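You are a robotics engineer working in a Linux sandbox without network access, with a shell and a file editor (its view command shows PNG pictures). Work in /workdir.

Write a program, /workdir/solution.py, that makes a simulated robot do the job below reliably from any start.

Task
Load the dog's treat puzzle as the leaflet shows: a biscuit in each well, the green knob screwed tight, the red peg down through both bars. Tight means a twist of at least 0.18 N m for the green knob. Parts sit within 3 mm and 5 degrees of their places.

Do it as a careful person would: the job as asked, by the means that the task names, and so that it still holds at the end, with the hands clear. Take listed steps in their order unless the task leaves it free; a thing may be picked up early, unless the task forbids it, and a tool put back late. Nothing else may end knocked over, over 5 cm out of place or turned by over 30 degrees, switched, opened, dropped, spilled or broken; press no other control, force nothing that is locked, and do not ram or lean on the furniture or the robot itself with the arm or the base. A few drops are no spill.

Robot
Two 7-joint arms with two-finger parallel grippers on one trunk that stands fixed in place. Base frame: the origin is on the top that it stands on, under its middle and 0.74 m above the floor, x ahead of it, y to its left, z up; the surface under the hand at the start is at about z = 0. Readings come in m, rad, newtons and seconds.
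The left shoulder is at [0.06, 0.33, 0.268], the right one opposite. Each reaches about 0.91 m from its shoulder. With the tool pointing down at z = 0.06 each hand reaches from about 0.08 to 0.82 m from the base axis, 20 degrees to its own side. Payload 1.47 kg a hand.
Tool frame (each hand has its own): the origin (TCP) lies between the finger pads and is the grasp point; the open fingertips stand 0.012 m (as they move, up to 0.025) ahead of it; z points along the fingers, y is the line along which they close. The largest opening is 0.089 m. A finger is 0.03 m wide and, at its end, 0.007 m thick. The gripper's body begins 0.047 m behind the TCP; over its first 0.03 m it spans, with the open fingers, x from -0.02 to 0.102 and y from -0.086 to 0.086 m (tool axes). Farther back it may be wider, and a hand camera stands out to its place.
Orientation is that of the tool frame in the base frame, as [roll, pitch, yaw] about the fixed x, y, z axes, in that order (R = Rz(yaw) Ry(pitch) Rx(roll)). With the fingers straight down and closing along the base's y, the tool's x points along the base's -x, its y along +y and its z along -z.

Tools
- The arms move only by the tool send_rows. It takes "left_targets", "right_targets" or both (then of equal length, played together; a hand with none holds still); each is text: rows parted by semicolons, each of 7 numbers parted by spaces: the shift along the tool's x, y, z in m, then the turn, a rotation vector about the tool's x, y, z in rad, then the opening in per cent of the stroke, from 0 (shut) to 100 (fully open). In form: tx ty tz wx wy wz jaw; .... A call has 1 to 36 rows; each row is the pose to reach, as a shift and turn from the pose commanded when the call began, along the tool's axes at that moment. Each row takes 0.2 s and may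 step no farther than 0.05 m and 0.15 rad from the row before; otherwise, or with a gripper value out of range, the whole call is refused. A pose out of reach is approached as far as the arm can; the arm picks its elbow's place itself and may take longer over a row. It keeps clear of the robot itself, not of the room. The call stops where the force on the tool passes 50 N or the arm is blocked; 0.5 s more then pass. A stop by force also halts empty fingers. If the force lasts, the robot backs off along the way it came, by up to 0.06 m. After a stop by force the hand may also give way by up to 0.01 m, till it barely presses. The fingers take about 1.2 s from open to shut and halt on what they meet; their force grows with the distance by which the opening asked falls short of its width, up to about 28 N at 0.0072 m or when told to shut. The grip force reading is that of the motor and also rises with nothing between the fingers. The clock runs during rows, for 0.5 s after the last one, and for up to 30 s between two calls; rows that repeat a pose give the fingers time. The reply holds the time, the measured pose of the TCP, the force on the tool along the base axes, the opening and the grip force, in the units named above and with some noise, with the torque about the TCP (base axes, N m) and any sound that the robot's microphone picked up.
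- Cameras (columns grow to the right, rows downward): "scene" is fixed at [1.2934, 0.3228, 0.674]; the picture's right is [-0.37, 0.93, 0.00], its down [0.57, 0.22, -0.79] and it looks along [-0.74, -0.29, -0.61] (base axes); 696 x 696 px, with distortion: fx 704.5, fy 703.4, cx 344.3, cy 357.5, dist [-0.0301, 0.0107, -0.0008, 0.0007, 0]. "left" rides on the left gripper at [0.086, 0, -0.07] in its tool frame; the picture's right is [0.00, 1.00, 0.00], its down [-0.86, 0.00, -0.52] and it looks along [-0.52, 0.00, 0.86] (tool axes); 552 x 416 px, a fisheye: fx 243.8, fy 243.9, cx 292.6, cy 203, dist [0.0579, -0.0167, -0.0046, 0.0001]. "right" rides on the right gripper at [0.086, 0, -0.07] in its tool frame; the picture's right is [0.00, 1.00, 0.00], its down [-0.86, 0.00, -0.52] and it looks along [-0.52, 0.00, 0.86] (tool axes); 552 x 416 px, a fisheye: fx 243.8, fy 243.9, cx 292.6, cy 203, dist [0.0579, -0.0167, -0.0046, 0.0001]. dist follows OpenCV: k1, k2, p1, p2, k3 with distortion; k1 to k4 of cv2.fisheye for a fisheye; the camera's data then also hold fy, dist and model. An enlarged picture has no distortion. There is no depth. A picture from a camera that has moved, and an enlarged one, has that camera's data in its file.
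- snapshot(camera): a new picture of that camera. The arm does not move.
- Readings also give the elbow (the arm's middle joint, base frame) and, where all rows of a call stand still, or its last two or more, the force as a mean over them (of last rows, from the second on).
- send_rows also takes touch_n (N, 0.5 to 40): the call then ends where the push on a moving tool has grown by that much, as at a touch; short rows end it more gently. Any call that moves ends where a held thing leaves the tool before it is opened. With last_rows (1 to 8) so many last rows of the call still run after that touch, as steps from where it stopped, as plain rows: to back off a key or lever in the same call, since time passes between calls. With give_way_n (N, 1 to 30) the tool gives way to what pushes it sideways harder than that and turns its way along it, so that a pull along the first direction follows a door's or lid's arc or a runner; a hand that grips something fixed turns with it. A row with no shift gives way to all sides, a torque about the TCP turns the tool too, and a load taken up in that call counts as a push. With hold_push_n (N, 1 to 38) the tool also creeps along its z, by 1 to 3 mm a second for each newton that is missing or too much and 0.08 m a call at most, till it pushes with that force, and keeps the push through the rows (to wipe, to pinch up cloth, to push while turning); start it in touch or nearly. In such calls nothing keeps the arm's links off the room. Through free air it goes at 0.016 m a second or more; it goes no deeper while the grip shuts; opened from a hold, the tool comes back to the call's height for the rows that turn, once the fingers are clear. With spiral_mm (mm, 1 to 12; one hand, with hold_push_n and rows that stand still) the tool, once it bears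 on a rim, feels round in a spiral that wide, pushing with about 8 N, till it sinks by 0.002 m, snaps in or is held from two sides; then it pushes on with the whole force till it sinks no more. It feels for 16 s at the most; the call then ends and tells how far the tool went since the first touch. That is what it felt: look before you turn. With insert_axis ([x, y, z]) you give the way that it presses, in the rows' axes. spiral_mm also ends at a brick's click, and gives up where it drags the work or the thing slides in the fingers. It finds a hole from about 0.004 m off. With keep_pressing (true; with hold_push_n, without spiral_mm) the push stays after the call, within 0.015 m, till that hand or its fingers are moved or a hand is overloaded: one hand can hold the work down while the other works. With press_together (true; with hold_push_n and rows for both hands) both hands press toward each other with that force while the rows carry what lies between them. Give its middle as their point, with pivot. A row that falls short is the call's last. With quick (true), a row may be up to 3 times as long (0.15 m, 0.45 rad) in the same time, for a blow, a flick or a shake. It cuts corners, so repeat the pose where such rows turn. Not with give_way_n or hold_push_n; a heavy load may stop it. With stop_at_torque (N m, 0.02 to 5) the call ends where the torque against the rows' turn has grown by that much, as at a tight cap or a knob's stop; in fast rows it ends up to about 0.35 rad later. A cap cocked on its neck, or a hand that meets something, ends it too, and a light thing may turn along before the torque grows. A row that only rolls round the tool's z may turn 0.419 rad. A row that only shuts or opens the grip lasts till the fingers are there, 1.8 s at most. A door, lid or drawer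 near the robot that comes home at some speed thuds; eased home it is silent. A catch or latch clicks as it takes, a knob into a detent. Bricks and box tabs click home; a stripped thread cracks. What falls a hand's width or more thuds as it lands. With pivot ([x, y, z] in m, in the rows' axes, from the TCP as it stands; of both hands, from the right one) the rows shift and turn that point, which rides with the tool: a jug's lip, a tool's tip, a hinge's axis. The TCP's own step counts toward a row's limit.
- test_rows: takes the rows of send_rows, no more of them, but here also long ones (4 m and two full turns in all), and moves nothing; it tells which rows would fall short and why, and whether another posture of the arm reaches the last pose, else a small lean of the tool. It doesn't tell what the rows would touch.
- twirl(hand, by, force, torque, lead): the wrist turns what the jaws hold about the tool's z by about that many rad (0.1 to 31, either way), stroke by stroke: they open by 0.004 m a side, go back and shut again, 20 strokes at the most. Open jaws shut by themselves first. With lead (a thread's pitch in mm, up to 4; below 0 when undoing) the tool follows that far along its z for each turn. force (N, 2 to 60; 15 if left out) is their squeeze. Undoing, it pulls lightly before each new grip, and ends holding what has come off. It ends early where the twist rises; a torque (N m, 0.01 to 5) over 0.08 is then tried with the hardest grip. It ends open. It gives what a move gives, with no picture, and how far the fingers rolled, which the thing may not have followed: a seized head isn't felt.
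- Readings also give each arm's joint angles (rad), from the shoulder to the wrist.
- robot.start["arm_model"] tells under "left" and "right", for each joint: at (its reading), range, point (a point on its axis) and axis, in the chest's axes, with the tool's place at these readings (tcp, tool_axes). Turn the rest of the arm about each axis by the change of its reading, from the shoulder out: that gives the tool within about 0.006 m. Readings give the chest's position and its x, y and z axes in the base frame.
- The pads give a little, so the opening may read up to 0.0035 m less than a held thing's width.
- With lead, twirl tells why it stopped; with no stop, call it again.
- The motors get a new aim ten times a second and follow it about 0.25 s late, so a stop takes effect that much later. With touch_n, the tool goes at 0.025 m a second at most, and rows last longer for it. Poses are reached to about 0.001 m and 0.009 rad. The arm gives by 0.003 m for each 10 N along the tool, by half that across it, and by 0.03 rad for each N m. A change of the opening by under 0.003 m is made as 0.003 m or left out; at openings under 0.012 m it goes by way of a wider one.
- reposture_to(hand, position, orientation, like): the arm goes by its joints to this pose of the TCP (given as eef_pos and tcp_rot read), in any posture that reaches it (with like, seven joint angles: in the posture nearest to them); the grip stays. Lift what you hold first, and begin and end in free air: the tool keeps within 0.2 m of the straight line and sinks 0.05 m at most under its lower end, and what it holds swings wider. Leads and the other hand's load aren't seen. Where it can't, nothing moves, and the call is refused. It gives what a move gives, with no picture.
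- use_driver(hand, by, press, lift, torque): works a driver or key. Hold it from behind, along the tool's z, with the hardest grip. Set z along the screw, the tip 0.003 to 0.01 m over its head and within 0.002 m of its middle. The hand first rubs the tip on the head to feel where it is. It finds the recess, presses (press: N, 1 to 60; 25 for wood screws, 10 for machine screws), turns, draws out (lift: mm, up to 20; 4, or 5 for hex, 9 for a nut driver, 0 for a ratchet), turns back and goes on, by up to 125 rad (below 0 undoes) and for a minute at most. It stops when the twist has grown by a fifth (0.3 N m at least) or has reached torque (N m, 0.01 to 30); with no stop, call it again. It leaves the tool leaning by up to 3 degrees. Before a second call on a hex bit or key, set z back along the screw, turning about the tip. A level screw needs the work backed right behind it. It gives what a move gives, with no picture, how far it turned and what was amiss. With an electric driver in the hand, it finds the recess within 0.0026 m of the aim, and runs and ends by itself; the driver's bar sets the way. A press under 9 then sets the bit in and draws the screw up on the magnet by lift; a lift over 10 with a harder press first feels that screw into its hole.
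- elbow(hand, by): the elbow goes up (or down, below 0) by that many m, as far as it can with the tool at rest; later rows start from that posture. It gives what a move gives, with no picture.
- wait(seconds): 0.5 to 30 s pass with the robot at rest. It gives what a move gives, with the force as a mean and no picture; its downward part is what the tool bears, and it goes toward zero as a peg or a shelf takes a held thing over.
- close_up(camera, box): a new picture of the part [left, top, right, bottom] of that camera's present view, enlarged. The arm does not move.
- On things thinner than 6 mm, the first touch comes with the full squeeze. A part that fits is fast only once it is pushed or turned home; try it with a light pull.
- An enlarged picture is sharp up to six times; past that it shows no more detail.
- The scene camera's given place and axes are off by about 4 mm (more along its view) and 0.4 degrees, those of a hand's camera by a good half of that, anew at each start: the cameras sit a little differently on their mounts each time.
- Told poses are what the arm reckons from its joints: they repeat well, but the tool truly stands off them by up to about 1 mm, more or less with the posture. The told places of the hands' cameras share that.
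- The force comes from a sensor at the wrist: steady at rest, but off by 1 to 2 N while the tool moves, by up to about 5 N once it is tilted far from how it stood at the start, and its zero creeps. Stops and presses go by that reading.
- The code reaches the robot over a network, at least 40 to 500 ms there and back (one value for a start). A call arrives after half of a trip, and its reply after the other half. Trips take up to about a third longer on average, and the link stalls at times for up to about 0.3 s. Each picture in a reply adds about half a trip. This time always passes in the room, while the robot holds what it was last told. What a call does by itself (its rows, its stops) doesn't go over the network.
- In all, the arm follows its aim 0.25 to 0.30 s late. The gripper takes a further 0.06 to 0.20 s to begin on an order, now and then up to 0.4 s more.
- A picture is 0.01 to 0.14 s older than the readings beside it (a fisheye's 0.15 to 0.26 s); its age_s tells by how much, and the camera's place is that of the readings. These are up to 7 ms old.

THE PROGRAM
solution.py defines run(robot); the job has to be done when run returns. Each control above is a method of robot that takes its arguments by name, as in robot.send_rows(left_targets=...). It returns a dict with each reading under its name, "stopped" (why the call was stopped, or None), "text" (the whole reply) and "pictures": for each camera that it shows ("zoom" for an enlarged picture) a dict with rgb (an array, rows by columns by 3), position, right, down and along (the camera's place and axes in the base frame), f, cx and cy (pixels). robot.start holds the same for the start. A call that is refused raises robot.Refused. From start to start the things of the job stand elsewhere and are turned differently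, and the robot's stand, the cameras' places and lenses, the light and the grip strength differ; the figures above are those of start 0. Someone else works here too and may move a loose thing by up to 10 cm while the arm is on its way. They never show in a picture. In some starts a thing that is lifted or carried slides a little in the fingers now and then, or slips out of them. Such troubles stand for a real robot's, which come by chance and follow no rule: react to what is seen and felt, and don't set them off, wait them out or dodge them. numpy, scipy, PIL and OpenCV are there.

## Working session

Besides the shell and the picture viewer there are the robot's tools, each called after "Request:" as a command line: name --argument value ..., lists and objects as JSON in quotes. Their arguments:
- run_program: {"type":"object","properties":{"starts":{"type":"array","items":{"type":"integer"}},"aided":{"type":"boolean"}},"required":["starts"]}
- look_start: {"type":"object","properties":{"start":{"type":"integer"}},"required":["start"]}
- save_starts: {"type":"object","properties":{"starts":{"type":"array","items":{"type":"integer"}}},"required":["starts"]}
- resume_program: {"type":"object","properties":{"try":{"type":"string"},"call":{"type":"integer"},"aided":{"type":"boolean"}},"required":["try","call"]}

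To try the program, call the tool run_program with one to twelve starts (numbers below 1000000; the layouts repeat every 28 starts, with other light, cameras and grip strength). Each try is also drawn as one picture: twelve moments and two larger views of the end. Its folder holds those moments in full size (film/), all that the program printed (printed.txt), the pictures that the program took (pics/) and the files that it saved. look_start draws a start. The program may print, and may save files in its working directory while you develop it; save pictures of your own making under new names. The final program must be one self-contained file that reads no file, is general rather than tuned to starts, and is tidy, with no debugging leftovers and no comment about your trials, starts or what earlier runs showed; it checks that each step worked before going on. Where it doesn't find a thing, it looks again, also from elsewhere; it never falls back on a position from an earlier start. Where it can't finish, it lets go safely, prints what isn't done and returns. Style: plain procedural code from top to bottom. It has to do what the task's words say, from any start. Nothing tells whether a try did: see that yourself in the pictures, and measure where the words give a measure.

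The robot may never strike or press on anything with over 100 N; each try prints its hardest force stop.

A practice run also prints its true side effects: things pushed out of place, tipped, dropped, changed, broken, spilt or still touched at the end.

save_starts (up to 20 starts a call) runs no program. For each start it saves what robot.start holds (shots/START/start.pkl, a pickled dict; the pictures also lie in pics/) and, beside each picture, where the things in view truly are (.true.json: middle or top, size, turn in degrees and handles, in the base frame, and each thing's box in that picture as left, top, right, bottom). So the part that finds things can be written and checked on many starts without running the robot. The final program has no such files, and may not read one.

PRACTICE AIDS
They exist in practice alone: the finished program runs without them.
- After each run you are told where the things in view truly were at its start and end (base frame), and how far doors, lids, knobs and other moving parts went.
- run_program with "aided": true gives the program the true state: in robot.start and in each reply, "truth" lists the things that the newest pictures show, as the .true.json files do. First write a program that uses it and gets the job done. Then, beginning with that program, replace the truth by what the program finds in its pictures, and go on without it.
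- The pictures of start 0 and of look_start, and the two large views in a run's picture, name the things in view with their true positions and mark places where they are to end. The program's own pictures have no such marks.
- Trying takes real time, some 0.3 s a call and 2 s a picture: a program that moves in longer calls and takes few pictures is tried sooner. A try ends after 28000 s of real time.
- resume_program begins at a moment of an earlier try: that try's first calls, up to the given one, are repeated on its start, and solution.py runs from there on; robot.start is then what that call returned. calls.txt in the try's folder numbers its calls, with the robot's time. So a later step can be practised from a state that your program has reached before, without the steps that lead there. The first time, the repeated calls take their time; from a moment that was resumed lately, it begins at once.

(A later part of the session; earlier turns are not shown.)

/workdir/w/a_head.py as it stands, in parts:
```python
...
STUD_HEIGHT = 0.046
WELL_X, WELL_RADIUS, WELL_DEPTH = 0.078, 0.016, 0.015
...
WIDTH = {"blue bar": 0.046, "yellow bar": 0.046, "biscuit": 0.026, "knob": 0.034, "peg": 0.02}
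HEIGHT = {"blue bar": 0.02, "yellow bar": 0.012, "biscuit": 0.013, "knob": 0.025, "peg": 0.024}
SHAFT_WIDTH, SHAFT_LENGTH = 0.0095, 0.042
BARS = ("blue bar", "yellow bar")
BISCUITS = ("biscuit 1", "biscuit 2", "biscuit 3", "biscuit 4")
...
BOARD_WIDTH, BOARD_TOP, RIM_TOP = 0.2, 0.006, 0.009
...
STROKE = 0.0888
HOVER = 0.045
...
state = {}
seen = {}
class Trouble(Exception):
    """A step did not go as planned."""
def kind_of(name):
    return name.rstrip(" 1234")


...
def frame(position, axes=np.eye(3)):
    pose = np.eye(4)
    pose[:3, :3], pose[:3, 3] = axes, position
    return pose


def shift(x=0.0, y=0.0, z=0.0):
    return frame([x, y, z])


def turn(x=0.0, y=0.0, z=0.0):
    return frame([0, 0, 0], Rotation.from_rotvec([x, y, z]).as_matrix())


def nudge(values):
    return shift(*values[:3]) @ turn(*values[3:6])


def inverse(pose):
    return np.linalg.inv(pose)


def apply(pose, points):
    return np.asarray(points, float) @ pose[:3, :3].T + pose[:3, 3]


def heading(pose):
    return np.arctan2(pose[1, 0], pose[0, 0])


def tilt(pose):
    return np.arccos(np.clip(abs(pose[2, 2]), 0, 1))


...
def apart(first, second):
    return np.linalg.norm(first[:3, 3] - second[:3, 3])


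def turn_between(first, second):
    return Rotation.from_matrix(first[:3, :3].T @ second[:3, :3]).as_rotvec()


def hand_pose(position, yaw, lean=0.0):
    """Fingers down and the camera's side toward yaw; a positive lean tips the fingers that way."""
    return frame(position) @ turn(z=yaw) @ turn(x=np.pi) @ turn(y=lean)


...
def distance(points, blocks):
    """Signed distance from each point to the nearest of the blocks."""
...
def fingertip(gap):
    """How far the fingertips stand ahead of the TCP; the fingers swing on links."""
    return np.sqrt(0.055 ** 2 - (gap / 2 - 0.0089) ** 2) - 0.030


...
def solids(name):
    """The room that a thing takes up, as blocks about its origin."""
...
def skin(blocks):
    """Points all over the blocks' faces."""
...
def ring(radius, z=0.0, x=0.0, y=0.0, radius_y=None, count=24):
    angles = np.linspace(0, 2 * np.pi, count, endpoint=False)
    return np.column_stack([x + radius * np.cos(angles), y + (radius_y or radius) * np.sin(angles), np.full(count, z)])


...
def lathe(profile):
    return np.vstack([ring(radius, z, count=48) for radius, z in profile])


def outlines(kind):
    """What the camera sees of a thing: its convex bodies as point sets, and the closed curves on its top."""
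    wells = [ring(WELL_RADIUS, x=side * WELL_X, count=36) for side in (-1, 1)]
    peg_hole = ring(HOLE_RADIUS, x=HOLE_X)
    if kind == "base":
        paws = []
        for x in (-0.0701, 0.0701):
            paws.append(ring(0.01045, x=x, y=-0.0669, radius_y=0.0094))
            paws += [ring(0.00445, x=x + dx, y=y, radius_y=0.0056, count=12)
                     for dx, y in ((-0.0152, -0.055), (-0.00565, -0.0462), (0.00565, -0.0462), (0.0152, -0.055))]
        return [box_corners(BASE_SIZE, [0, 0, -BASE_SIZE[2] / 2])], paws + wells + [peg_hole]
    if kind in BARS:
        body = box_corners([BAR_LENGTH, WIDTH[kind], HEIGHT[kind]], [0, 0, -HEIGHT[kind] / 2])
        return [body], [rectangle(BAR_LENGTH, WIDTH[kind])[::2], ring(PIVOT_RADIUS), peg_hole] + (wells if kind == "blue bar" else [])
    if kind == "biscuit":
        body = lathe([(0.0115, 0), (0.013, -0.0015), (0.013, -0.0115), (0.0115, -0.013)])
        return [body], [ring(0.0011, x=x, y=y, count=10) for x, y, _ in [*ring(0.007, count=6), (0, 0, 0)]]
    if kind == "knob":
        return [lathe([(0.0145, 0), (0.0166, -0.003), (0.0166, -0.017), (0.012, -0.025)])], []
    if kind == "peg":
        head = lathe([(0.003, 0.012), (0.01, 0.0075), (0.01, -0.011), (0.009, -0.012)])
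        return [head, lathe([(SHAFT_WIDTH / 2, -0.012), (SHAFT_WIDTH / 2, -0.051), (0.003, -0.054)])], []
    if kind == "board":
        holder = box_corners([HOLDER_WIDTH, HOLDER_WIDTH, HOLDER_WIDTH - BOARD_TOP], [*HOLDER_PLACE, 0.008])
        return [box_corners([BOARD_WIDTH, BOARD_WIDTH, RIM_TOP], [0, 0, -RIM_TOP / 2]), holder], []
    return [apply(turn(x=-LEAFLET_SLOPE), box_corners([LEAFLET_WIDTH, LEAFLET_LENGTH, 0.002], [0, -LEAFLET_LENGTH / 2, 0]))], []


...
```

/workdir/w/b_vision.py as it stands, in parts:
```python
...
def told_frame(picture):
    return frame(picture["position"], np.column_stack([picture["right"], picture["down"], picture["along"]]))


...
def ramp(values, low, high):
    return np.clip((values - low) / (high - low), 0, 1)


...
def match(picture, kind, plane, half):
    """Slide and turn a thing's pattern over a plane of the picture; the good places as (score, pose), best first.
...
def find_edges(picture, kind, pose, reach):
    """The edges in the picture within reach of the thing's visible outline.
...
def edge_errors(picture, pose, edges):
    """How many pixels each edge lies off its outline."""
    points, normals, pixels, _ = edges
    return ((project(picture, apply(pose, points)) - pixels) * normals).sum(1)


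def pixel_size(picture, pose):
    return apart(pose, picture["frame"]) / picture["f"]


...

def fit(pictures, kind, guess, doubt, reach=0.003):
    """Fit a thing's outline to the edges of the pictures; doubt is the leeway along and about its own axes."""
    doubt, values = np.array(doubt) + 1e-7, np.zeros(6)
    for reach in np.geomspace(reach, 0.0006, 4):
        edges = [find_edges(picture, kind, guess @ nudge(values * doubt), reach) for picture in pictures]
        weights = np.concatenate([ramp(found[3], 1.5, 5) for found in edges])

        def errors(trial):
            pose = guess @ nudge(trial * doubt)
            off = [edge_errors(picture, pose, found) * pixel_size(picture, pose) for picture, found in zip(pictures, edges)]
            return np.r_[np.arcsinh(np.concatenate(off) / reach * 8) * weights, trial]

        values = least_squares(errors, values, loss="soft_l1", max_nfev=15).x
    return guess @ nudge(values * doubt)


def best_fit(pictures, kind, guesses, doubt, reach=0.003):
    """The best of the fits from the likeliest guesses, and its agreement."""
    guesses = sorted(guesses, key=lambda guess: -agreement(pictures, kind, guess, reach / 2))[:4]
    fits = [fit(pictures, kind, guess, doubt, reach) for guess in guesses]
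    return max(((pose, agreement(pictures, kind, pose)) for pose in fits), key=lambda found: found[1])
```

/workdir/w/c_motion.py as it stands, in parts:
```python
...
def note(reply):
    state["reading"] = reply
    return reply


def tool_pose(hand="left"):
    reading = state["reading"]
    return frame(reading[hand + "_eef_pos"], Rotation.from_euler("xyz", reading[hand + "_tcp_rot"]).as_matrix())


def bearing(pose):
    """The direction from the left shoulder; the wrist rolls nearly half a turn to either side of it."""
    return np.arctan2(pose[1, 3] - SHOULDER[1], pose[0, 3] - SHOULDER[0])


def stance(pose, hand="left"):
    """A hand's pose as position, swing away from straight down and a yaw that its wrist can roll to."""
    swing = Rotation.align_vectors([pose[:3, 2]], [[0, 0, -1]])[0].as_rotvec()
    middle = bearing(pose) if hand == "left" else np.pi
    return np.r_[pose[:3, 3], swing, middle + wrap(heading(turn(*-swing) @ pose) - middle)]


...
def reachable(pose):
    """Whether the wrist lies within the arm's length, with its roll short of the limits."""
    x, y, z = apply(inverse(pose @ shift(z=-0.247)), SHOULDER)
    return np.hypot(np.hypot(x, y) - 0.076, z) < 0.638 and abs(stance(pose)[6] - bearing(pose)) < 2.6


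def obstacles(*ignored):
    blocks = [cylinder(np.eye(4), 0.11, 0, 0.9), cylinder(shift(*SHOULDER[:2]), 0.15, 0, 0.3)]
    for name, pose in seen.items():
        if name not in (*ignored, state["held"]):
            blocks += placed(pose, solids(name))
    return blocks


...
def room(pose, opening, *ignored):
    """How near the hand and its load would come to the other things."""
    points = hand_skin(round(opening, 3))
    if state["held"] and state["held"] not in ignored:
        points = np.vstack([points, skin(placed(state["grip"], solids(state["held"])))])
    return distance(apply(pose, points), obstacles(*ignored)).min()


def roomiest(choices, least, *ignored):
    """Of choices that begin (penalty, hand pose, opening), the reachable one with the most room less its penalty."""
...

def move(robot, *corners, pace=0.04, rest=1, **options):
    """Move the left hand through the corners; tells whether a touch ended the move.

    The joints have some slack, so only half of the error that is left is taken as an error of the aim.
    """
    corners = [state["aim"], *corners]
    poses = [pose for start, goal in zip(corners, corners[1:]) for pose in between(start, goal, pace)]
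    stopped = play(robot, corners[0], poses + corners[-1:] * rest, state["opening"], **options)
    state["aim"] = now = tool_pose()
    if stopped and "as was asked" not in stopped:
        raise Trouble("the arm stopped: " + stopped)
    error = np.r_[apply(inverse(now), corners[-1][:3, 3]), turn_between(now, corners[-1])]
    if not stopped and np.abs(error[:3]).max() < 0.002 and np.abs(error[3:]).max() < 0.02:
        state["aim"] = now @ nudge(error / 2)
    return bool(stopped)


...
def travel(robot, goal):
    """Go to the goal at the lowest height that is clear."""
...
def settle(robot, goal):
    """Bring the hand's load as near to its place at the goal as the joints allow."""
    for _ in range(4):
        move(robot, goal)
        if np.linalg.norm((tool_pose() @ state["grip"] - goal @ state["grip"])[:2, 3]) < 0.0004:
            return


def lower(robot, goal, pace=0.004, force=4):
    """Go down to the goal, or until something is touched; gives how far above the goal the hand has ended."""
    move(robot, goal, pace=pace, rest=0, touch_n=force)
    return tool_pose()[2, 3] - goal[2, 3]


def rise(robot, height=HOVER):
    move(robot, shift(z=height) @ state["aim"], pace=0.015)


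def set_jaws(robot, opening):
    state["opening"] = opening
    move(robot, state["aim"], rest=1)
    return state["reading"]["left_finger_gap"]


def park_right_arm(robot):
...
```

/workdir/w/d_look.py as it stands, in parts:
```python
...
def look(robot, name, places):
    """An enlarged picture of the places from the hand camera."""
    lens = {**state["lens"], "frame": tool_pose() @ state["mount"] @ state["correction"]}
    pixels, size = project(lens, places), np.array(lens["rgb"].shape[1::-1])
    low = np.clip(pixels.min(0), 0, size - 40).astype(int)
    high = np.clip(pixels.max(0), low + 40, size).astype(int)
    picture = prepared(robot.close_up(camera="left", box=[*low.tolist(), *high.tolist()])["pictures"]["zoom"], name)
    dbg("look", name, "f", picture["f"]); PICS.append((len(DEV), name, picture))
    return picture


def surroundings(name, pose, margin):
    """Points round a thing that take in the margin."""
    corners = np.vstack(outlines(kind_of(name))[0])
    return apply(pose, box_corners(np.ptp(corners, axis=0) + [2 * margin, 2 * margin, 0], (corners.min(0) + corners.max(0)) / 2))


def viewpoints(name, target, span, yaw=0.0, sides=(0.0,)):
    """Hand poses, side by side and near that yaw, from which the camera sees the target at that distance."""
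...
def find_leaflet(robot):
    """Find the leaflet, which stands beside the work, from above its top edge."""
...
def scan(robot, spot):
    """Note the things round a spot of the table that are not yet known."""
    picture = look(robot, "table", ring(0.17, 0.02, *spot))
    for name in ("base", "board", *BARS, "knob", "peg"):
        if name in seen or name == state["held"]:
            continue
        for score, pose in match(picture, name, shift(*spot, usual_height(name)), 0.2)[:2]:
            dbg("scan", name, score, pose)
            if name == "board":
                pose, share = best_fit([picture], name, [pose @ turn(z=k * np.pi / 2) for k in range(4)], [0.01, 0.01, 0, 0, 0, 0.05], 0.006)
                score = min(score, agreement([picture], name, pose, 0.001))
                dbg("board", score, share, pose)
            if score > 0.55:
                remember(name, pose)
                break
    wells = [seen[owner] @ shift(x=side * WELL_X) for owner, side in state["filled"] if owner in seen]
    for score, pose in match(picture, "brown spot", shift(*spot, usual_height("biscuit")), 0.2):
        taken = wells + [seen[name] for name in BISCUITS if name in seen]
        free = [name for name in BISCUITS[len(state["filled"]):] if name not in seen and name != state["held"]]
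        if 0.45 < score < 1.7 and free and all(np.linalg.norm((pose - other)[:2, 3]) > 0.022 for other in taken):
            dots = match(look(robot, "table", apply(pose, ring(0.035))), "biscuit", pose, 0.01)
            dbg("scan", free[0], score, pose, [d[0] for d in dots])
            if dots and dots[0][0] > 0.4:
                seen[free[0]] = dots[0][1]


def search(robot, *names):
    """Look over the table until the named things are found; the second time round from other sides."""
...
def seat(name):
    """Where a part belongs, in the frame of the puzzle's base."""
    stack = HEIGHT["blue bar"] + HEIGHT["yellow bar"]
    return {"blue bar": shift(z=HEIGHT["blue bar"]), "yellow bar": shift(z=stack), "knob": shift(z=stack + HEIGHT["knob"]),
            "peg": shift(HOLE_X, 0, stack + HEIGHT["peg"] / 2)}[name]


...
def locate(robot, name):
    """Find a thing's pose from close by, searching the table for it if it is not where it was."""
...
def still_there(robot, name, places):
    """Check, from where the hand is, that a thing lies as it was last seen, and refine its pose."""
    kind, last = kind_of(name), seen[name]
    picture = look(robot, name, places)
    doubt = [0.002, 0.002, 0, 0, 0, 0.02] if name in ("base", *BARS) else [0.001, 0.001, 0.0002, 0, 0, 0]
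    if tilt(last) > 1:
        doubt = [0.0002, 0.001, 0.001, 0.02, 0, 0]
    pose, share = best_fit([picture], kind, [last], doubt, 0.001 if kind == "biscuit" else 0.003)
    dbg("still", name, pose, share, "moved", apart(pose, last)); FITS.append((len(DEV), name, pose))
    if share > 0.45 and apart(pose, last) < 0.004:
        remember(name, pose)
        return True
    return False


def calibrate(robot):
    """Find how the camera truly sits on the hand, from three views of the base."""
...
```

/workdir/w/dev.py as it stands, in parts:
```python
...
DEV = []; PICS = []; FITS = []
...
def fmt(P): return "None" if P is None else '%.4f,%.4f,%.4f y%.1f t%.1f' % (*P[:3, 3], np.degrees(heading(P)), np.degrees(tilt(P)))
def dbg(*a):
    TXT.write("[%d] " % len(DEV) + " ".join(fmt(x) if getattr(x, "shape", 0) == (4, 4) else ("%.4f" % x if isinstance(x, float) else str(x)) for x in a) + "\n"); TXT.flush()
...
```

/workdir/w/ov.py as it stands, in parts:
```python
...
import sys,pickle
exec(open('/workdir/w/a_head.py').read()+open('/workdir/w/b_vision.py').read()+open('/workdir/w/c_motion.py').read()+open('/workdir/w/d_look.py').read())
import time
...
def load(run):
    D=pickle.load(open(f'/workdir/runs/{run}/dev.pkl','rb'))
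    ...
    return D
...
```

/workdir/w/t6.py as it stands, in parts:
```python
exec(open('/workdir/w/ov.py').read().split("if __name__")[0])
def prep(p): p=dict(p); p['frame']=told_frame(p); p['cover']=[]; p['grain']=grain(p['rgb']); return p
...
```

```bash
cd /workdir && cat > w/sub.py <<'E'
A,B,C,Dl,H,S=['/workdir/w/'+n for n in('a_head.py','b_vision.py','c_motion.py','d_look.py','e_hand.py','f_steps.py')]
def sub(f,a,b):
    s=open(f).read(); assert s.count(a)==1,(f,s.count(a),a); open(f,'w').write(s.replace(a,b))
def cut(f,a,b,new):
    s=open(f).read(); i=s.index(a); j=s.index(b,i) if b else len(s); open(f,'w').write(s[:i]+new+s[j:])
E
cat > w/build.sh <<'E'
#!/bin/bash
cd /workdir
if [ "$1" = final ]; then
  cat w/a_head.py w/b_vision.py w/c_motion.py w/d_look.py w/e_hand.py w/f_steps.py | grep -v '^ *dbg(' > solution.py
else
  cat w/a_head.py w/b_vision.py w/c_motion.py w/d_look.py w/e_hand.py w/f_steps.py $1 w/dev.py > solution.py
fi
python3 -m py_compile solution.py && wc -l solution.py
E
chmod +x w/build.sh; cd w; python3 - <<'E'
from sub import *
sub(A,'"peg": 0.024}','"peg": 0.022}'); sub(A,'0.0095, 0.042','0.0091, 0.044')
sub(A,'[lathe([(0.0145, 0), (0.0166, -0.003), (0.0166, -0.017), (0.012, -0.025)])], []','[lathe([(0.014, 0), (0.0167, -0.0058), (0.0167, -0.015), (0.012, -0.025)])], [ring(0.014, count=48)]')
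sub(A,'[(0.003, 0.012), (0.01, 0.0075), (0.01, -0.011), (0.009, -0.012)]','[(0.004, 0.011), (0.01, 0.0065), (0.01, -0.0098), (0.0085, -0.0113)]')
sub(A,'[(SHAFT_WIDTH / 2, -0.012), (SHAFT_WIDTH / 2, -0.051), (0.003, -0.054)]','[(SHAFT_WIDTH / 2, -0.012), (SHAFT_WIDTH / 2, -0.052), (0.0028, -0.055)]')
sub(C,'pace=0.04, rest=1, **options','pace=0.04, **options'); sub(C,'poses + corners[-1:] * rest,','poses,')
sub(C,'pace=pace, rest=0, touch_n','pace=pace, touch_n'); sub(C,'move(robot, state["aim"], rest=1)','move(robot, state["aim"])')
sub(C,'''        move(robot, goal)
        if np.linalg''','''        move(robot, goal, goal, goal)
        if np.linalg''')
sub(Dl,'''    """An enlarged picture of the places from the hand camera."""
''','''    """An enlarged picture of the places from the hand camera; for a measurement the arm first comes to rest."""
    if name != "table":
        note(robot.wait(seconds=0.8))
''')
E
cat > /workdir/w/e_hand.py <<'E'
# ---------------------------------------------------------------- handling

def pinch(point, yaw, lean, width):
    """The hand's pose that has its fingertips, closed to that width, reach down to the point."""
    return hand_pose(np.add(point, [0, 0, 0.016 * abs(np.sin(lean))]), yaw, lean) @ shift(z=-fingertip(width))


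def floor_under(point):
    on_board = "board" in seen and np.abs(apply(inverse(seen["board"]), point)[:2]).max() < BOARD_WIDTH / 2
    return BOARD_TOP if on_board else 0.0


def grasps(name, pose, for_good):
    """Ways to take a part, as (penalty, hand pose, opening, width held).

    Those for good let it be put in its place; the others only let it be laid down somewhere better.
    """
    kind, point = kind_of(name), pose[:3, 3]
    width, ways = WIDTH[kind], []
    if kind in BARS and for_good:
        outward = 0.0 if np.cos(heading(seen["base"]) - bearing(seen["base"])) > 0 else np.pi
        ways = [(0.0, pose @ pinch([0, 0, 0.002 - HEIGHT[kind]], outward, 0, width), width)]
    elif kind in BARS:
        outward = pose if np.cos(heading(pose) - bearing(pose)) > 0 else pose @ turn(z=np.pi)
        ways = [(0.003 * lean + 0.03 * abs(back) + 0.2 * short, outward @ pinch([-back, 0, short - HEIGHT[kind]], 0, lean, width), width)
                for back in np.arange(-0.03, 0.086, 0.01) for lean in np.arange(0, 0.96, 0.08) for short in (0.002, HEIGHT[kind] - 0.009)]
    elif tilt(pose) < 0.7:
        depth = {"biscuit": 0.008, "knob": 0.016, "peg": 0.016 - HEIGHT["peg"] / 2}[kind]
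        leans = (0, 0.2, -0.2) if for_good else ()
        ways = [(0.0002 * abs(yaw) + 0.015 * abs(lean), pinch(point - [0, 0, depth], yaw, lean, width), width)
                for yaw in np.arange(-np.pi, np.pi, np.pi / 18) for lean in leans]
    elif kind == "peg":
        headward = np.arctan2(pose[1, 2], pose[0, 2])
        options = [(along, 0, lean) for along in (0, -0.003, 0.003) for lean in (-0.3, -0.2, -0.4)] if for_good else \
                  [(along, side, 0) for along in (0, -0.008, 0.008, -0.03, -0.037, -0.044) for side in (0, np.pi)]
        for order, (along, side, lean) in enumerate(options):
            x, y, z = apply(pose, [0, 0, along])
            width = WIDTH["peg"] if along > -0.02 else SHAFT_WIDTH
            ways.append((0.0002 * order, pinch([x, y, max(z - 0.0085, floor_under([x, y, z]) + 0.0015)], headward + side, lean, width), width))
    return [(penalty + extra, hand, width + 2 * play, width) for penalty, hand, width in ways for play, extra in ((0.007, 0), (0.0035, 0.0015))]


def check_hold(robot):
    if not state["width"] - 0.0045 < state["reading"]["left_finger_gap"] < state["width"] + 0.003:
        raise Trouble(f"the fingers do not hold the {state['held']} as they should")


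def pick_up(robot, name, hand, opening, width):
    """Take a part with the hand at that pose, unless a last look shows that it has been moved."""
    planned = seen[name]
    state["opening"] = opening
    travel(robot, shift(z=HOVER) @ hand)
    if not still_there(robot, name, surroundings(name, planned, 0.012)):
        return False
    hand = seen[name] @ inverse(planned) @ hand
    move(robot, shift(z=HOVER - 0.01) @ hand)
    if lower(robot, hand) > 0.003:
        raise Trouble(f"the fingers meet something on the way to the {name}")
    set_jaws(robot, width - 0.009)
    grip = inverse(tool_pose()) @ seen.pop(name)
    if name in BARS:
        grip = turn(z=-np.arcsin(grip[1, 0] * np.sign(grip[0, 0]))) @ grip
    state.update(held=name, width=width, grip=shift(y=-grip[1, 3]) @ grip)
    if name in state["mounted"]:
        state["mounted"].remove(name)
    check_hold(robot)
    rise(robot, 0.06)
    check_hold(robot)
    return True


def let_go(robot, play=0.004):
    """Open the fingers a little and lift them clear."""
    set_jaws(robot, state["width"] + 2 * play)
    seen[state["held"]] = tool_pose() @ state["grip"]
    state["held"] = None
    rise(robot)


def resting_places(name):
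    """Poses in which a part can lie on the free side of the table, or a small one on its board."""
    kind = kind_of(name)
    if kind in BARS:
        return [shift(x, y, HEIGHT[kind]) @ turn(z=yaw + end) for x, y in ((0.55, 0.22), (0.63, 0.22), (0.47, 0.24), (0.38, 0.24), (0.7, 0.24))
                for yaw in (-0.3, 0.0, -0.8, 0.5, -1.0, 0.7) for end in (0, np.pi)]
    middles = [apply(seen["board"], [x, y, BOARD_TOP - RIM_TOP]) for x, y in ((-0.02, -0.03), (-0.04, 0.03), (0.03, -0.04))] \
        if "board" in seen else [(0.45, 0.22, 0), (0.55, 0.22, 0)]
    lying = kind == "peg" and tilt(tool_pose() @ state["grip"]) > 0.7
    pose = shift(0.02, 0, 0.0107) @ turn(y=1.45) if lying else shift(z=HEIGHT[kind] / 2 + SHAFT_LENGTH if kind == "peg" else HEIGHT[kind])
    level = tool_pose() @ state["grip"]
    spin = turn(z=np.arctan2(level[2, 1], -level[2, 0])) if lying else np.eye(4)
    return [frame(middle) @ turn(z=yaw) @ pose @ spin for middle in middles for yaw in (0, -np.pi / 2, np.pi / 2, np.pi)]


def lay_down(robot):
    """Lay the held part where it can be taken again for good."""
    name, choices = state["held"], []
    measure_held(robot)
    for order, pose in enumerate(resting_places(name)):
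        again = min(grasps(name, pose, True), key=lambda way: way[0])
        if reachable(shift(z=HOVER) @ again[1]) and distance(apply(pose, skin(solids(name))), obstacles("board")).min() > 0.03:
            choices.append((0.00002 * order, pose @ inverse(state["grip"]), state["width"] + 0.014))
    best = roomiest(choices, 0.002, name)
    if best is None:
        raise Trouble(f"there is no room to lay down the {name}")
    travel(robot, shift(z=HOVER) @ best[1])
    lower(robot, shift(z=0.006) @ best[1], 0.005)
    lower(robot, shift(z=-0.003) @ best[1], 0.001, 2.5)
    let_go(robot, 0.006)


def take(robot, name):
    """Get a part into the hand in a grip that it can be put in its place with."""
    for _ in range(6):
        locate(robot, name)
        way = roomiest(grasps(name, seen[name], True), 0.001, name)
        dbg("take", name, way and (way[0], fmt(way[1]), way[2], room(way[1], way[2], name)))
        if way:
            if pick_up(robot, name, *way[1:]):
                return
            continue
        way = roomiest(grasps(name, seen[name], False), 0.0003, name)
        dbg("fetch", name, way and (way[0], fmt(way[1]), way[2], room(way[1], way[2], name)))
        if way is None:
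            break
        if pick_up(robot, name, *way[1:]):
            lay_down(robot)
    raise Trouble(f"the fingers cannot get at the {name}")


def measure_held(robot):
    """See how the part sits in the fingers; it can only have slid or swung between the pads."""
    name = state["held"]
    kind = kind_of(name)
    check_hold(robot)
    guess = tool_pose() @ state["grip"]
    places = apply(guess, ring(0.055) * [1.6, 0.8, 0]) if kind in BARS else surroundings(name, guess, 0.008)
    picture = look(robot, name, places)
    hand = tool_pose()
    guesses = [hand @ state["grip"]]
    for wider in (False, True):
        if wider:
            steps = np.arange(-3, 4) * (0.0012 if kind == "biscuit" else 0.003)
            guesses = [hand @ shift(x, 0, z) @ turn(y=swing) @ state["grip"] for x in steps for z in steps[2:] for swing in (0, -0.15, 0.15)]
        pose, share = best_fit([picture], kind, guesses, [0.003, 0.0005, 0.002, 0.01, 0.05, 0.01], 0.001 if kind == "biscuit" else 0.003, hand)
        change = inverse(hand) @ pose @ inverse(state["grip"])
        dbg("held", name, share, "slid", np.round((inverse(hand) @ pose - state["grip"])[:3, 3] * 1000, 2), "swung", np.round(turn_between(np.eye(4), change), 3)); FITS.append((len(DEV), name, pose))
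        if share > (0.45 if wider else 0.65):
            state["grip"] = inverse(hand) @ pose
            return
    raise Trouble(f"cannot see how the {name} sits in the fingers")


def find_puzzle(robot, middle):
    """Make sure of the base's pose from where the hand is, or else find it anew."""
    if "base" not in seen or not still_there(robot, "base", apply(seen["base"], ring(0.095, x=middle))):
        locate(robot, "base")


def line_up(robot, place, lift):
    """Bring the held part over a place, given in the base's frame; gives the hand's pose that puts it there."""
    name = state["held"]
    yaws = [0.0] if name in BARS else np.arange(0, 2 * np.pi, np.pi / 18)
    leans = (0, 0.12, 0.24) if name in BISCUITS else (0,)
    choices = []
    for yaw in yaws:
        for lean in leans:
            azimuth = bearing(seen["base"]) - heading(seen["base"])
            turned = place @ turn(lean * np.sin(azimuth), -lean * np.cos(azimuth)) @ turn(z=yaw)
            hand = seen["base"] @ turned @ inverse(state["grip"])
            liked = -1.1 if tilt(hand) > 0.7 else 0.0
            choices.append((0.001 * abs(stance(hand)[6] - liked) + 0.02 * lean, shift(z=0.012) @ hand, state["width"] + 0.008, turned))
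    best = roomiest(choices, 0.001, name)
    if best is None:
        raise Trouble(f"the hand cannot bring the {name} to its place")
    for _ in range(4):
        goal = seen["base"] @ best[3] @ inverse(state["grip"])
        travel(robot, shift(z=lift) @ goal)
        measure_held(robot)
        find_puzzle(robot, 0.0 if name in BARS else 0.4 * place[0, 3])
        goal = seen["base"] @ best[3] @ inverse(state["grip"])
        dbg("line up", name, goal, "off", apart(shift(z=lift) @ goal, tool_pose()))
        if apart(shift(z=lift) @ goal, tool_pose()) < 0.005:
            return goal
    raise Trouble(f"the {name} does not line up with its place")


E
cat > /workdir/w/f_steps.py <<'E'
# ---------------------------------------------------------------- the steps

def well(owner, side):
    """The mouth of a well, in the base's frame."""
    return (np.eye(4) if owner == "base" else seat(owner)) @ shift(x=side * WELL_X)


def put_biscuit(robot, owner, side):
    loose = BISCUITS[len(state["filled"]):]
    if not any(name in seen for name in loose):
        search(robot, loose[0])
    nearest = min((name for name in loose if name in seen), key=lambda name: apart(seen[name], seen["base"]))
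    others = {name: seen.pop(name) for name in (nearest, loose[0]) if name in seen}
    seen.update({loose[0] if name == nearest else nearest: pose for name, pose in others.items()})
    take(robot, loose[0])
    place = well(owner, side)
    if owner != "base":
        place = inverse(seen["base"]) @ state["bar"](side) if False else place
    goal = line_up(robot, place @ shift(z=0.0095), 0.04)
    move(robot, shift(z=0.012) @ goal, pace=0.012)
    if lower(robot, goal, 0.002) > 0.003:
        raise Trouble("the biscuit does not go into the well")
    let_go(robot)


def well_is_filled(robot, owner, side):
    name = BISCUITS[len(state["filled"])]
    for yaw in (0.0, 1.0):
        travel(robot, viewpoints(owner, (seen["base"] @ well(owner, side))[:3, 3], 0.18, yaw)[0])
        find_puzzle(robot, 0.4 * side * WELL_X)
        top = seen["base"] @ well(owner, side) @ shift(z=HEIGHT["biscuit"] - WELL_DEPTH)
        picture = look(robot, name, apply(top, ring(0.03)))
        found = match({**picture, "cover": []}, "biscuit", top, 0.01)
        dbg("well", [(score, apart(pose, top)) for score, pose in found])
        if found and found[0][0] > 0.45 and apart(found[0][1], top) < 0.004:
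            seen.pop(name, None)
            state["filled"].append((owner, side))
            return True
    return False


def slide_on(robot, goal, lift):
    """Lower the held bar over the stud and the post."""
    settle(robot, shift(z=lift) @ goal)
    left = lower(robot, shift(z=0.004) @ goal, 0.003, 8)
    if left > 0.002:
        raise Trouble(f"the {state['held']} does not slide down the post")
    settle(robot, shift(z=0.003) @ goal)
    lower(robot, shift(z=-0.002) @ goal, 0.001, 4)


def put_bar(robot, name):
    take(robot, name)
    lift = STUD_HEIGHT - seat(name)[2, 3] + HEIGHT[name]
    goal = line_up(robot, seat(name), lift + 0.014)
    slide_on(robot, goal, lift + 0.003)
    let_go(robot)


def is_seated(robot, name):
    """Whether a look from close by shows the part on its seat."""
    locate(robot, name)
    find_puzzle(robot, 0.0)
    off = inverse(seen["base"] @ seat(name)) @ seen[name]
    dbg("seated", name, off)
    limit = 0.02 if name in BARS else np.pi
    if np.abs(off[:3, 3]).max() < 0.002 and tilt(off) < 0.07 and abs(heading(off)) <= limit:
        state["mounted"].append(name)
        return True
    return False


def put_knob(robot):
    take(robot, "knob")
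    lift = STUD_HEIGHT + HEIGHT["knob"] - seat("knob")[2, 3]
    goal = line_up(robot, seat("knob"), lift + 0.015)
    settle(robot, shift(z=lift + 0.003) @ goal)
    left = lower(robot, goal, 0.001, 3)
    dbg("knob left", left)
    for _ in range(4):
        reply = note(robot.twirl(hand="left", by=31, force=20, torque=0.3, lead=1.25))
        state["aim"] = tool_pose()
        dbg(reply["text"][:600], [key for key in reply if "left" not in key and "right" not in key])
        if reply["stopped"]:
            break
    let_go(robot, 0.006)


def put_peg(robot):
    take(robot, "peg")
    goal = line_up(robot, seat("peg"), SHAFT_LENGTH + 0.015)
    settle(robot, shift(z=SHAFT_LENGTH + 0.003) @ goal)
    left = lower(robot, shift(z=0.01) @ goal, 0.0015, 3)
    dbg("peg left", left)
    if left > 0.015:
        raise Trouble("the peg does not go into its hole")
    let_go(robot, 0.003)


def recover(robot):
    """After trouble, back off and free the hand."""
    state["aim"] = tool_pose()
    rise(robot, 0.06)
    if state["held"]:
        try:
            lay_down(robot)
        except Trouble:
            state["held"] = None


def carry_out(robot, task, action, check):
    for _ in range(4):
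        try:
            action()
        except Trouble as trouble:
            print(f"{task}: {trouble}")
            dbg("TROUBLE", task, trouble)
            recover(robot)
        if check():
            return
    raise Trouble(task)


def begin(robot):
    note(robot.start)
    lens = robot.start["pictures"]["left"]
    seen.clear()
    state.update(aim=tool_pose(), opening=STROKE, held=None, grip=np.eye(4), filled=[], mounted=[],
                 lens=lens, mount=inverse(tool_pose()) @ told_frame(lens), correction=np.eye(4))
    park_right_arm(robot)
    rise(robot, 0.34 - state["aim"][2, 3])
    find_leaflet(robot)
    calibrate(robot)
    search(robot, "board", "knob", "peg", *BARS, *BISCUITS)


def run(robot):
    begin(robot)
    for owner, bar in (("base", "blue bar"), ("blue bar", "yellow bar")):
        for side in (-1, 1):
            carry_out(robot, "biscuit", lambda: put_biscuit(robot, owner, side), lambda: well_is_filled(robot, owner, side))
        carry_out(robot, bar, lambda: put_bar(robot, bar), lambda: is_seated(robot, bar))
    put_knob(robot)
    is_seated(robot, "knob")
    put_peg(robot)
    is_seated(robot, "peg")
    travel(robot, hand_pose([0.45, 0.2, 0.3], 0))
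E
python3 - <<'E'
from sub import *
cut(B,'def fit(','def best_fit(','''def fit(pictures, kind, guess, doubt, reach=0.003, axes=None):
    """Fit a thing's outline to the edges of the pictures; doubt is the leeway along and about its own axes, or those given."""
    doubt, values = np.array(doubt) + 1e-7, np.zeros(6)
    pivot = guess if axes is None else frame(guess[:3, 3], axes[:3, :3])

    def moved(values):
        return pivot @ nudge(values * doubt) @ inverse(pivot) @ guess

    for reach in np.geomspace(reach, 0.0006, 4):
        edges = [find_edges(picture, kind, moved(values), reach) for picture in pictures]
        weights = np.concatenate([ramp(found[3], 1.5, 5) for found in edges])

        def errors(trial):
            pose = moved(trial)
            off = [edge_errors(picture, pose, found) * pixel_size(picture, pose) for picture, found in zip(pictures, edges)]
            return np.r_[np.arcsinh(np.concatenate(off) / reach * 8) * weights, trial]

        values = least_squares(errors, values, loss="soft_l1", max_nfev=15).x
    return moved(values)


''')
sub(B,'guesses, doubt, reach=0.003):','guesses, doubt, reach=0.003, axes=None):'); sub(B,'guess, doubt, reach) for','guess, doubt, reach, axes) for')
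sub(Dl,'''    doubt = [0.002, 0.002, 0, 0, 0, 0.02] if name in ("base", *BARS) else [0.001, 0.001, 0.0002, 0, 0, 0]
    if tilt(last) > 1:
        doubt = [0.0002, 0.001, 0.001, 0.02, 0, 0]
    pose, share = best_fit([picture], kind, [last], doubt, 0.001 if kind == "biscuit" else 0.003)
''','''    doubt = [0.002, 0.002, 0.001 if name in ("base", *BARS) else 0.0001, 0, 0, 0.02]
    pose, share = best_fit([picture], kind, [last], doubt, 0.001 if kind == "biscuit" else 0.003, np.eye(4))
''')
sub(Dl,'''    wells = [seen[owner] @ shift(x=side * WELL_X) for owner, side in state["filled"] if owner in seen]''','''    wells = [seen["base"] @ well(owner, side) for owner, side in state["filled"] if "base" in seen]''')
sub(S,'''    place = well(owner, side)
    if owner != "base":
        place = inverse(seen["base"]) @ state["bar"](side) if False else place
    goal = line_up(robot, place @ shift(z=0.0095), 0.04)''','''    goal = line_up(robot, well(owner, side) @ shift(z=0.0095), 0.04)''')
E
cd .. && w/build.sh
```

```text
1144 solution.py
```

Request:
run_program --starts '[1]' --aided true

```text
start 1: the program ran to its end; ended at 461 s after 309 calls; force stops 1, the hardest at 155 N; side effects: tp biscuit broken; tp biscuit broken; picture: runs/013_start1/film.png
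truly, at the start (base frame, m): treat puzzle base middle [0.581, 0.008, 0.042], turned 176.0 degrees; blue bar middle [0.855, 0.065, 0.024], turned 180.0 degrees; yellow bar middle [0.855, -0.025, 0.02], turned 180.0 degrees; dog biscuit middle [0.16, -0.092, 0.007], turned -95.0 degrees; dog biscuit middle [0.146, 0.074, 0.007], turned -124.0 degrees; dog biscuit middle [0.24, -0.121, 0.007], turned -175.0 degrees; dog biscuit middle [0.37, 0.02, 0.013], turned 180.0 degrees; red peg middle [0.286, 0.022, 0.014], turned 170.0 degrees; green knob middle [0.355, -0.033, 0.019], turned 73.0 degrees; treat puzzle leaflet middle [0.54, -0.269, 0.133], turned -179.0 degrees; biscuit board middle [0.31, 0.02, 0.014], turned 180.0 degrees; coffee maker water tank middle [0.552, -0.49, 0.277], turned 90.0 degrees; capsule coffee maker socket switch middle [0.398, -0.554, 0.309], turned to 9.0 degrees (shut -9.0, open 9.0); capsule coffee maker cord middle [0.44, -0.543, 0.189]; capsule coffee maker plug middle [0.406, -0.58, 0.275], turned 90.0 degrees
truly, at the end (base frame, m): treat puzzle base middle [0.581, 0.008, 0.042], turned 176.0 degrees; blue bar middle [0.855, 0.065, 0.024], turned 180.0 degrees; yellow bar middle [0.855, -0.025, 0.02], turned 180.0 degrees; dog biscuit middle [0.16, -0.092, 0.007], turned -95.0 degrees; dog biscuit middle [0.146, 0.074, 0.007], turned -124.0 degrees; dog biscuit middle [10.85, -0.35, -60.733], turned -175.0 degrees; dog biscuit middle [10.85, -1.35, -60.733], turned 180.0 degrees; red peg middle [0.286, 0.022, 0.014], turned 170.0 degrees; green knob middle [0.355, -0.033, 0.019], turned 73.0 degrees; bar board middle [0.855, 0.02, 0.007], turned 180.0 degrees; treat puzzle leaflet middle [0.54, -0.269, 0.133], turned -179.0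 degrees; capsule coffee maker socket switch middle [0.398, -0.554, 0.309], turned to 9.0 degrees (shut -9.0, open 9.0); capsule coffee maker plug middle [0.406, -0.58, 0.275], turned 90.0 degrees; biscuit board middle [0.31, 0.02, 0.014], turned 180.0 degrees
truly, parts that move: capsule coffee maker socket switch turns from -9 (shut) to 9 (open) degrees: 9 at the start, 9 to 9 on the way, 9 at the end
biscuit: the arm stopped: stopped in row 1 (left hand): the held thing left the tool; the commanded pose is now the measured one
biscuit: cannot find the biscuit 1
biscuit: the arm stopped: stopped in row 1 (left hand): the force on the tool passed its limit at 155 N (the readings are from after the stop); the commanded pose is now the measured one
biscuit: cannot find the biscuit 1
Traceback (most recent call last):
  File "solution.py", line 1140, in run
    _run(Logged(robot))
    ~~~~^^^^^^^^^^^^^^^
  File "solution.py", line 1109, in run
    carry_out(robot, "biscuit", lambda: put_biscuit(robot, owner, side), lambda: well_is_filled(robot, owner, side))
    ~~~~~~~~~^^^^^^^^^^^^^^^^^^^^^^^^^^^^^^^^^^^^^^^^^^^^^^^^^^^^^^^^^^^^^^^^^^^^^^^^^^^^^^^^^^^^^^^^^^^^^^^^^^^^^^^
  File "solution.py", line 1089, in carry_out
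    raise Trouble(task)
<run_path>.Trouble: biscuit
```

```bash
cd /workdir; grep -v "send_rows\|look \|   wait\|scan\|measure " runs/013_start1/log.txt | cut -c1-220
```

```text
[4] leaflet 0.5476,-0.2769,-0.0000 y0.7 t0.0 0.9032
[10] calib view 0.5816,0.0089,0.0370 y176.3 t0.5 1.0000
[13] calib view 0.5791,0.0089,0.0372 y176.3 t0.5 1.0000
[16] calib view 0.5804,0.0098,0.0370 y176.2 t0.3 0.9872
[16] calib [ 0.0016 -0.0006 -0.001  -0.005  -0.0004 -0.0008 -0.0001 -0.0001 -0.
  0.     -0.0001 -0.0092] rms 0.0968 0.2797
[22] board 0.3044 0.3091 0.8272,0.0972,0.0090 y-173.7 t0.0
[22] board 0.2549 0.2466 0.8754,0.1059,0.0090 y-80.8 t0.0
[24] board 0.7093 0.7069 0.8298,0.0218,0.0090 y0.1 t0.0
[35] locate biscuit 1 0.3695,0.0211,0.0188 y-30.5 t0.7 0.8099
[35] take biscuit 1 (np.float64(6.98131700797724e-05), '0.3695,0.0211,0.0357 y20.0 t0.0', 0.04, np.float64(0.007188227241233615))
[38] still biscuit 1 0.3696,0.0208,0.0189 y-30.8 t0.7 0.8310 moved 0.0004
[41] TROUBLE biscuit the arm stopped: stopped in row 1 (left hand): the held thing left the tool; the commanded pose is now the measured one
[45] still base 0.5804,0.0086,0.0383 y176.3 t0.0 0.9647 moved 0.0005
[47] well []
[50] still base 0.5804,0.0082,0.0385 y176.3 t0.0 0.9885 moved 0.0004
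[52] well []
[58] locate biscuit 1 0.3696,0.0208,0.0189 y-30.8 t0.7 0.0000
[102] locate biscuit 1 0.3704,0.0094,0.0160 y22.6 t0.0 0.0000
[145] locate biscuit 1 0.3680,0.0143,0.0046 y-27.7 t2.6 0.3526
[199] TROUBLE biscuit cannot find the biscuit 1
[203] still base 0.5801,0.0091,0.0383 y176.2 t0.0 0.9297 moved 0.0009
[205] well []
[208] still base 0.5801,0.0088,0.0388 y176.2 t0.0 0.9621 moved 0.0005
[210] well []
[216] locate biscuit 1 0.2401,-0.1200,0.0129 y-25.6 t0.7 0.8310
[216] take biscuit 1 (np.float64(7.105427357601002e-19), '0.2401,-0.1200,0.0297 y-0.0 t0.0', 0.04, np.float64(0.05075365804743741))
[219] still biscuit 1 0.2402,-0.1200,0.0130 y-25.6 t0.7 0.9014 moved 0.0001
[222] TROUBLE biscuit the arm stopped: stopped in row 1 (left hand): the force on the tool passed its limit at 155 N (the readings are from after the stop); the commanded pose is now the measured one
[227] still base 0.5801,0.0091,0.0384 y176.2 t0.0 0.9377 moved 0.0004
[229] well []
[232] still base 0.5800,0.0086,0.0389 y176.2 t0.0 0.9614 moved 0.0006
[234] well []
[240] locate biscuit 1 0.2402,-0.1200,0.0130 y-25.6 t0.7 0.0000
[298] TROUBLE biscuit cannot find the biscuit 1
[302] still base 0.5801,0.0090,0.0386 y176.2 t0.0 0.9533 moved 0.0005
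[304] well []
[307] still base 0.5800,0.0088,0.0385 y176.2 t0.0 0.9582 moved 0.0003
[309] well []
[309] Traceback (most recent call last):
  File "solution.py", line 1140, in run
    _run(Logged(robot))
    ~~~~^^^^^^^^^^^^^^^
  File "solution.py", line 1109, in run
    carry_out(robot, "biscuit", lambda: put_biscuit(robot, owner, side), lambda: well_is_filled(robot, owner, side))
    ~~~~~~~~~^^^^^^^^^^^^^^^^^^^^^^^^^^^^^^^^^^^^^^^^^^^^^^^^^^^^^^^^^^^^^^^^^^^^^^^^^^^^^^^^^^^^^^^^^^^^^^^^^^^^^^^
  File "solution.py", line 1089, in carry_out
    raise Trouble(task)
<run_path>.Trouble: biscuit
```

```bash
cd /workdir && grep "^\[\(38\|39\|40\|41\|42\|220\|221\|222\|223\)\]" runs/013_start1/log.txt | cut -c1-260; python3 - <<'E'
import pickle
D=pickle.load(open('/workdir/runs/013_start1/dev.pkl','rb'))
for i in (40,221): print({k:v for k,v in D['calls'][i][2].items() if k not in('text','truth') and not k.startswith('right')})
E
python3 w/ov.py 013_start1 biscuit 36 58 0.7
```

```text
[38] look biscuit 1 f 1223.8000
[38] still biscuit 1 0.3696,0.0208,0.0189 y-30.8 t0.7 0.8310 moved 0.0004
[39]    send_rows {} n1 69.3000 [0.3694, 0.0204, 0.0709] [3.141, 0.004, 0.345] F [0.0, -0.3, 0.3] gap 0.0399 0.0000 J7 0.8730  0.9s
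[40]    send_rows {'touch_n': 4} n9 72.0000 [0.3695, 0.0209, 0.0354] [3.142, -0.003, 0.345] F [0.2, -0.3, 0.3] gap 0.0399 0.1000 J7 0.7840  1.6s
[41]    send_rows {} n1 73.9000 [0.3694, 0.0209, 0.0353] [3.142, -0.003, 0.345] F [-0.2, -0.2, 0.1] gap 0.0155 0.1000 J7 0.7840 stopped in row 1 (left hand): the held thing left the tool; the commanded pose is now the measured one 2.0s
[41] TROUBLE biscuit the arm stopped: stopped in row 1 (left hand): the held thing left the tool; the commanded pose is now the measured one
[42]    send_rows {} n5 75.9000 [0.3694, 0.0208, 0.0951] [3.142, -0.003, 0.345] F [-0.2, 0.2, -0.2] gap 0.0155 0.1000 J7 0.9700  2.1s
[220]    send_rows {} n1 331.5000 [0.2398, -0.1205, 0.0643] [-3.14, -0.003, 0.002] F [-0.2, -0.1, 0.7] gap 0.0403 0.0000 J7 1.7770  0.9s
[221]    send_rows {'touch_n': 4} n9 334.2000 [0.2402, -0.12, 0.0295] [-3.138, -0.003, 0.002] F [-0.4, 0.0, 0.6] gap 0.0403 0.1000 J7 1.8150  2.2s
[222]    send_rows {} n1 336.3000 [0.2419, -0.1203, 0.0298] [3.128, -0.005, 0.005] F [1.2, 1.4, 0.1] gap 0.0155 0.0000 J7 1.8200 stopped in row 1 (left hand): the force on the tool passed its limit at 155 N (the readings are from after the stop); the commanded
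[222] TROUBLE biscuit the arm stopped: stopped in row 1 (left hand): the force on the tool passed its limit at 155 N (the readings are from after the stop); the commanded pose is now the measured one
[223]    send_rows {} n4 337.9000 [0.2394, -0.125, 0.0938] [3.131, -0.007, -0.002] F [-0.4, -0.3, 0.6] gap 0.0155 0.1000 J7 1.7400  1.5s
{'stopped': 'stopped in row 1 (left hand): the held thing left the tool; the commanded pose is now the measured one', 'clock': 73.9, 'left_eef_pos': [0.3694, 0.0209, 0.0353], 'left_tcp_rot': [3.142, -0.003, 0.345], 'left_contact_force': [-0.2, -0.2, 0.1], 'left_mean force': [-0.09, -0.09, 0.18], 'left_moment': [0.02, -0.05, -0.01], 'left_finger_gap': 0.0155, 'left_gripper_force': 0.1, 'left_joint angles': [1.623, 0.367, -0.81, 2.349, 0.482, 0.586, 0.784], 'left_elbow': [0.091, 0.19, 0.5291], "left joints allow a turn about the tool's z of": [4.189, -2.618], 'chest position': [-0.0, -0.0, 0.2681], 'chest axes': [[1.0, 0.0, 0.0], [0.0, 1.0, 0.0], [0.0, 0.0, 1.0]], 'heard': 'crash', 'stopped in row 1 (left hand)': 'the held thing left the tool; the commanded pose is now the measured one'}
{'stopped': 'stopped in row 1 (left hand): the force on the tool passed its limit at 155 N (the readings are from after the stop); the commanded pose is now the measured one', 'clock': 336.3, 'left_eef_pos': [0.2419, -0.1203, 0.0298], 'left_tcp_rot': [3.128, -0.005, 0.005], 'left_contact_force': [1.2, 1.4, 0.1], 'left_mean force': [-0.18, 1.42, 7.16], 'left_moment': [-0.13, 0.11, 0.0], 'left_finger_gap': 0.0155, 'left_gripper_force': 0.0, 'left_joint angles': [0.154, 0.744, 1.079, 2.129, -0.93, 0.836, 1.82], 'left_elbow': [0.2669, 0.251, 0.4669], "left joints allow a turn about the tool's z of": [5.061, -2.443], 'chest position': [-0.0, -0.0, 0.2681], 'chest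 axes': [[1.0, 0.0, 0.0], [0.0, 1.0, -0.0001], [0.0, 0.0001, 1.0]], 'heard': 'crash', 'stops so far': '1, the hardest at 155 N', 'stopped in row 1 (left hand)': 'the force on the tool passed its limit at 155 N (the readings are from after the stop); the commanded pose is now the measured one'}
```

View /workdir/w/m.png

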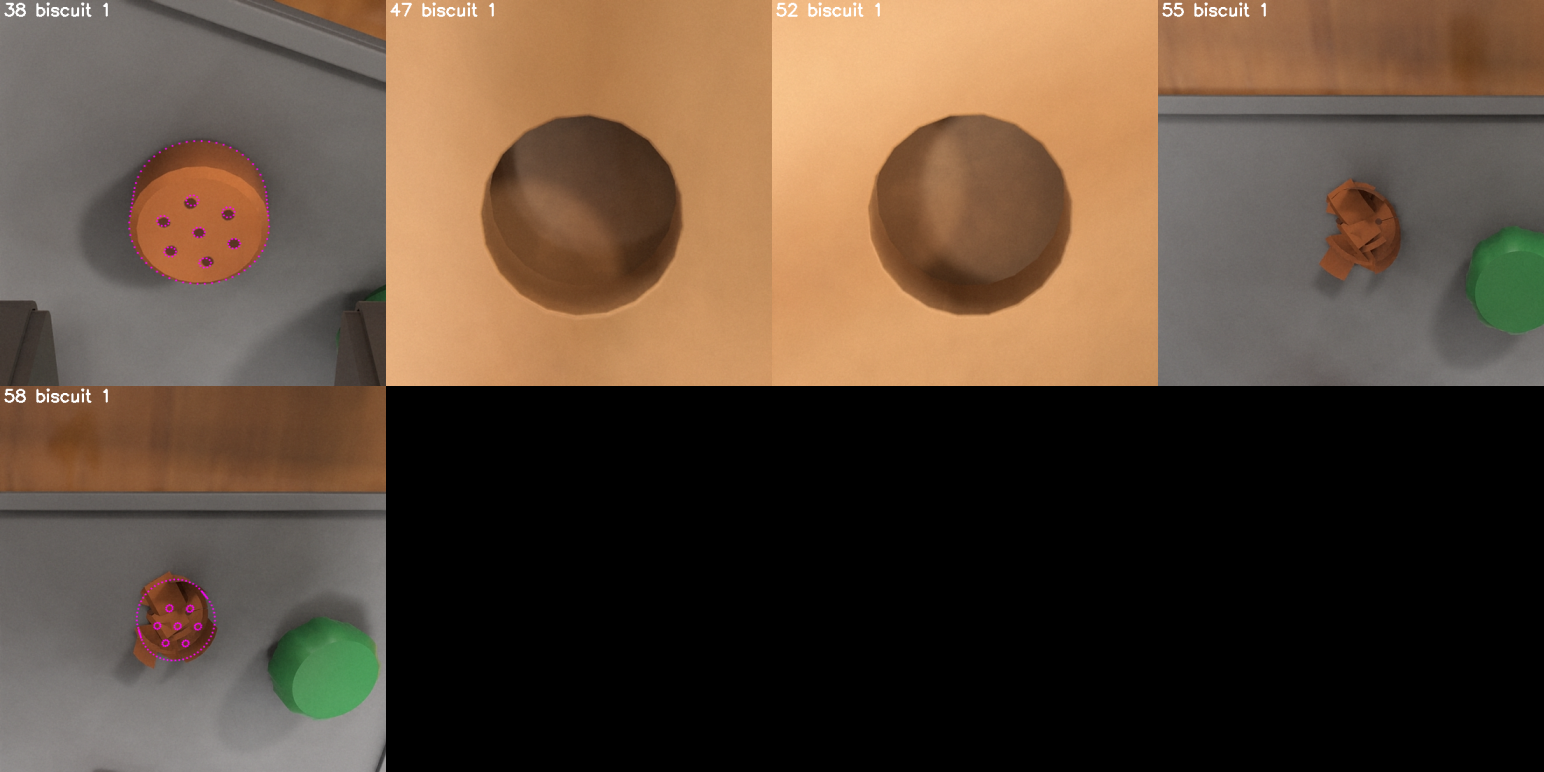

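```bash
cd /workdir && cat > w/x4.py <<'E'
def run(robot):
    note(robot.start); state.update(aim=tool_pose(), opening=0.04)
    for ask in (28,27,26.5,26,25.7,25.4,25,24.5,24,23.5,23,22,21,20):
        set_jaws(robot,0.033); set_jaws(robot,ask/1000); a=dict(state["reading"]); r=note(robot.wait(seconds=0.6))
        dbg("RES",ask,a["left_finger_gap"],a["left_gripper_force"],r["left_finger_gap"],r["left_gripper_force"],r["left_contact_force"],r.get("heard"))
E
w/build.sh w/x4.py; sed -n 38,42p runs/013_start1/calls.txt | cut -c1-150
```

```text
1149 solution.py
38 67.9 s close_up
39 69.3 s send_rows
40 72.0 s send_rows
41 73.9 s send_rows
42 75.9 s send_rows
```

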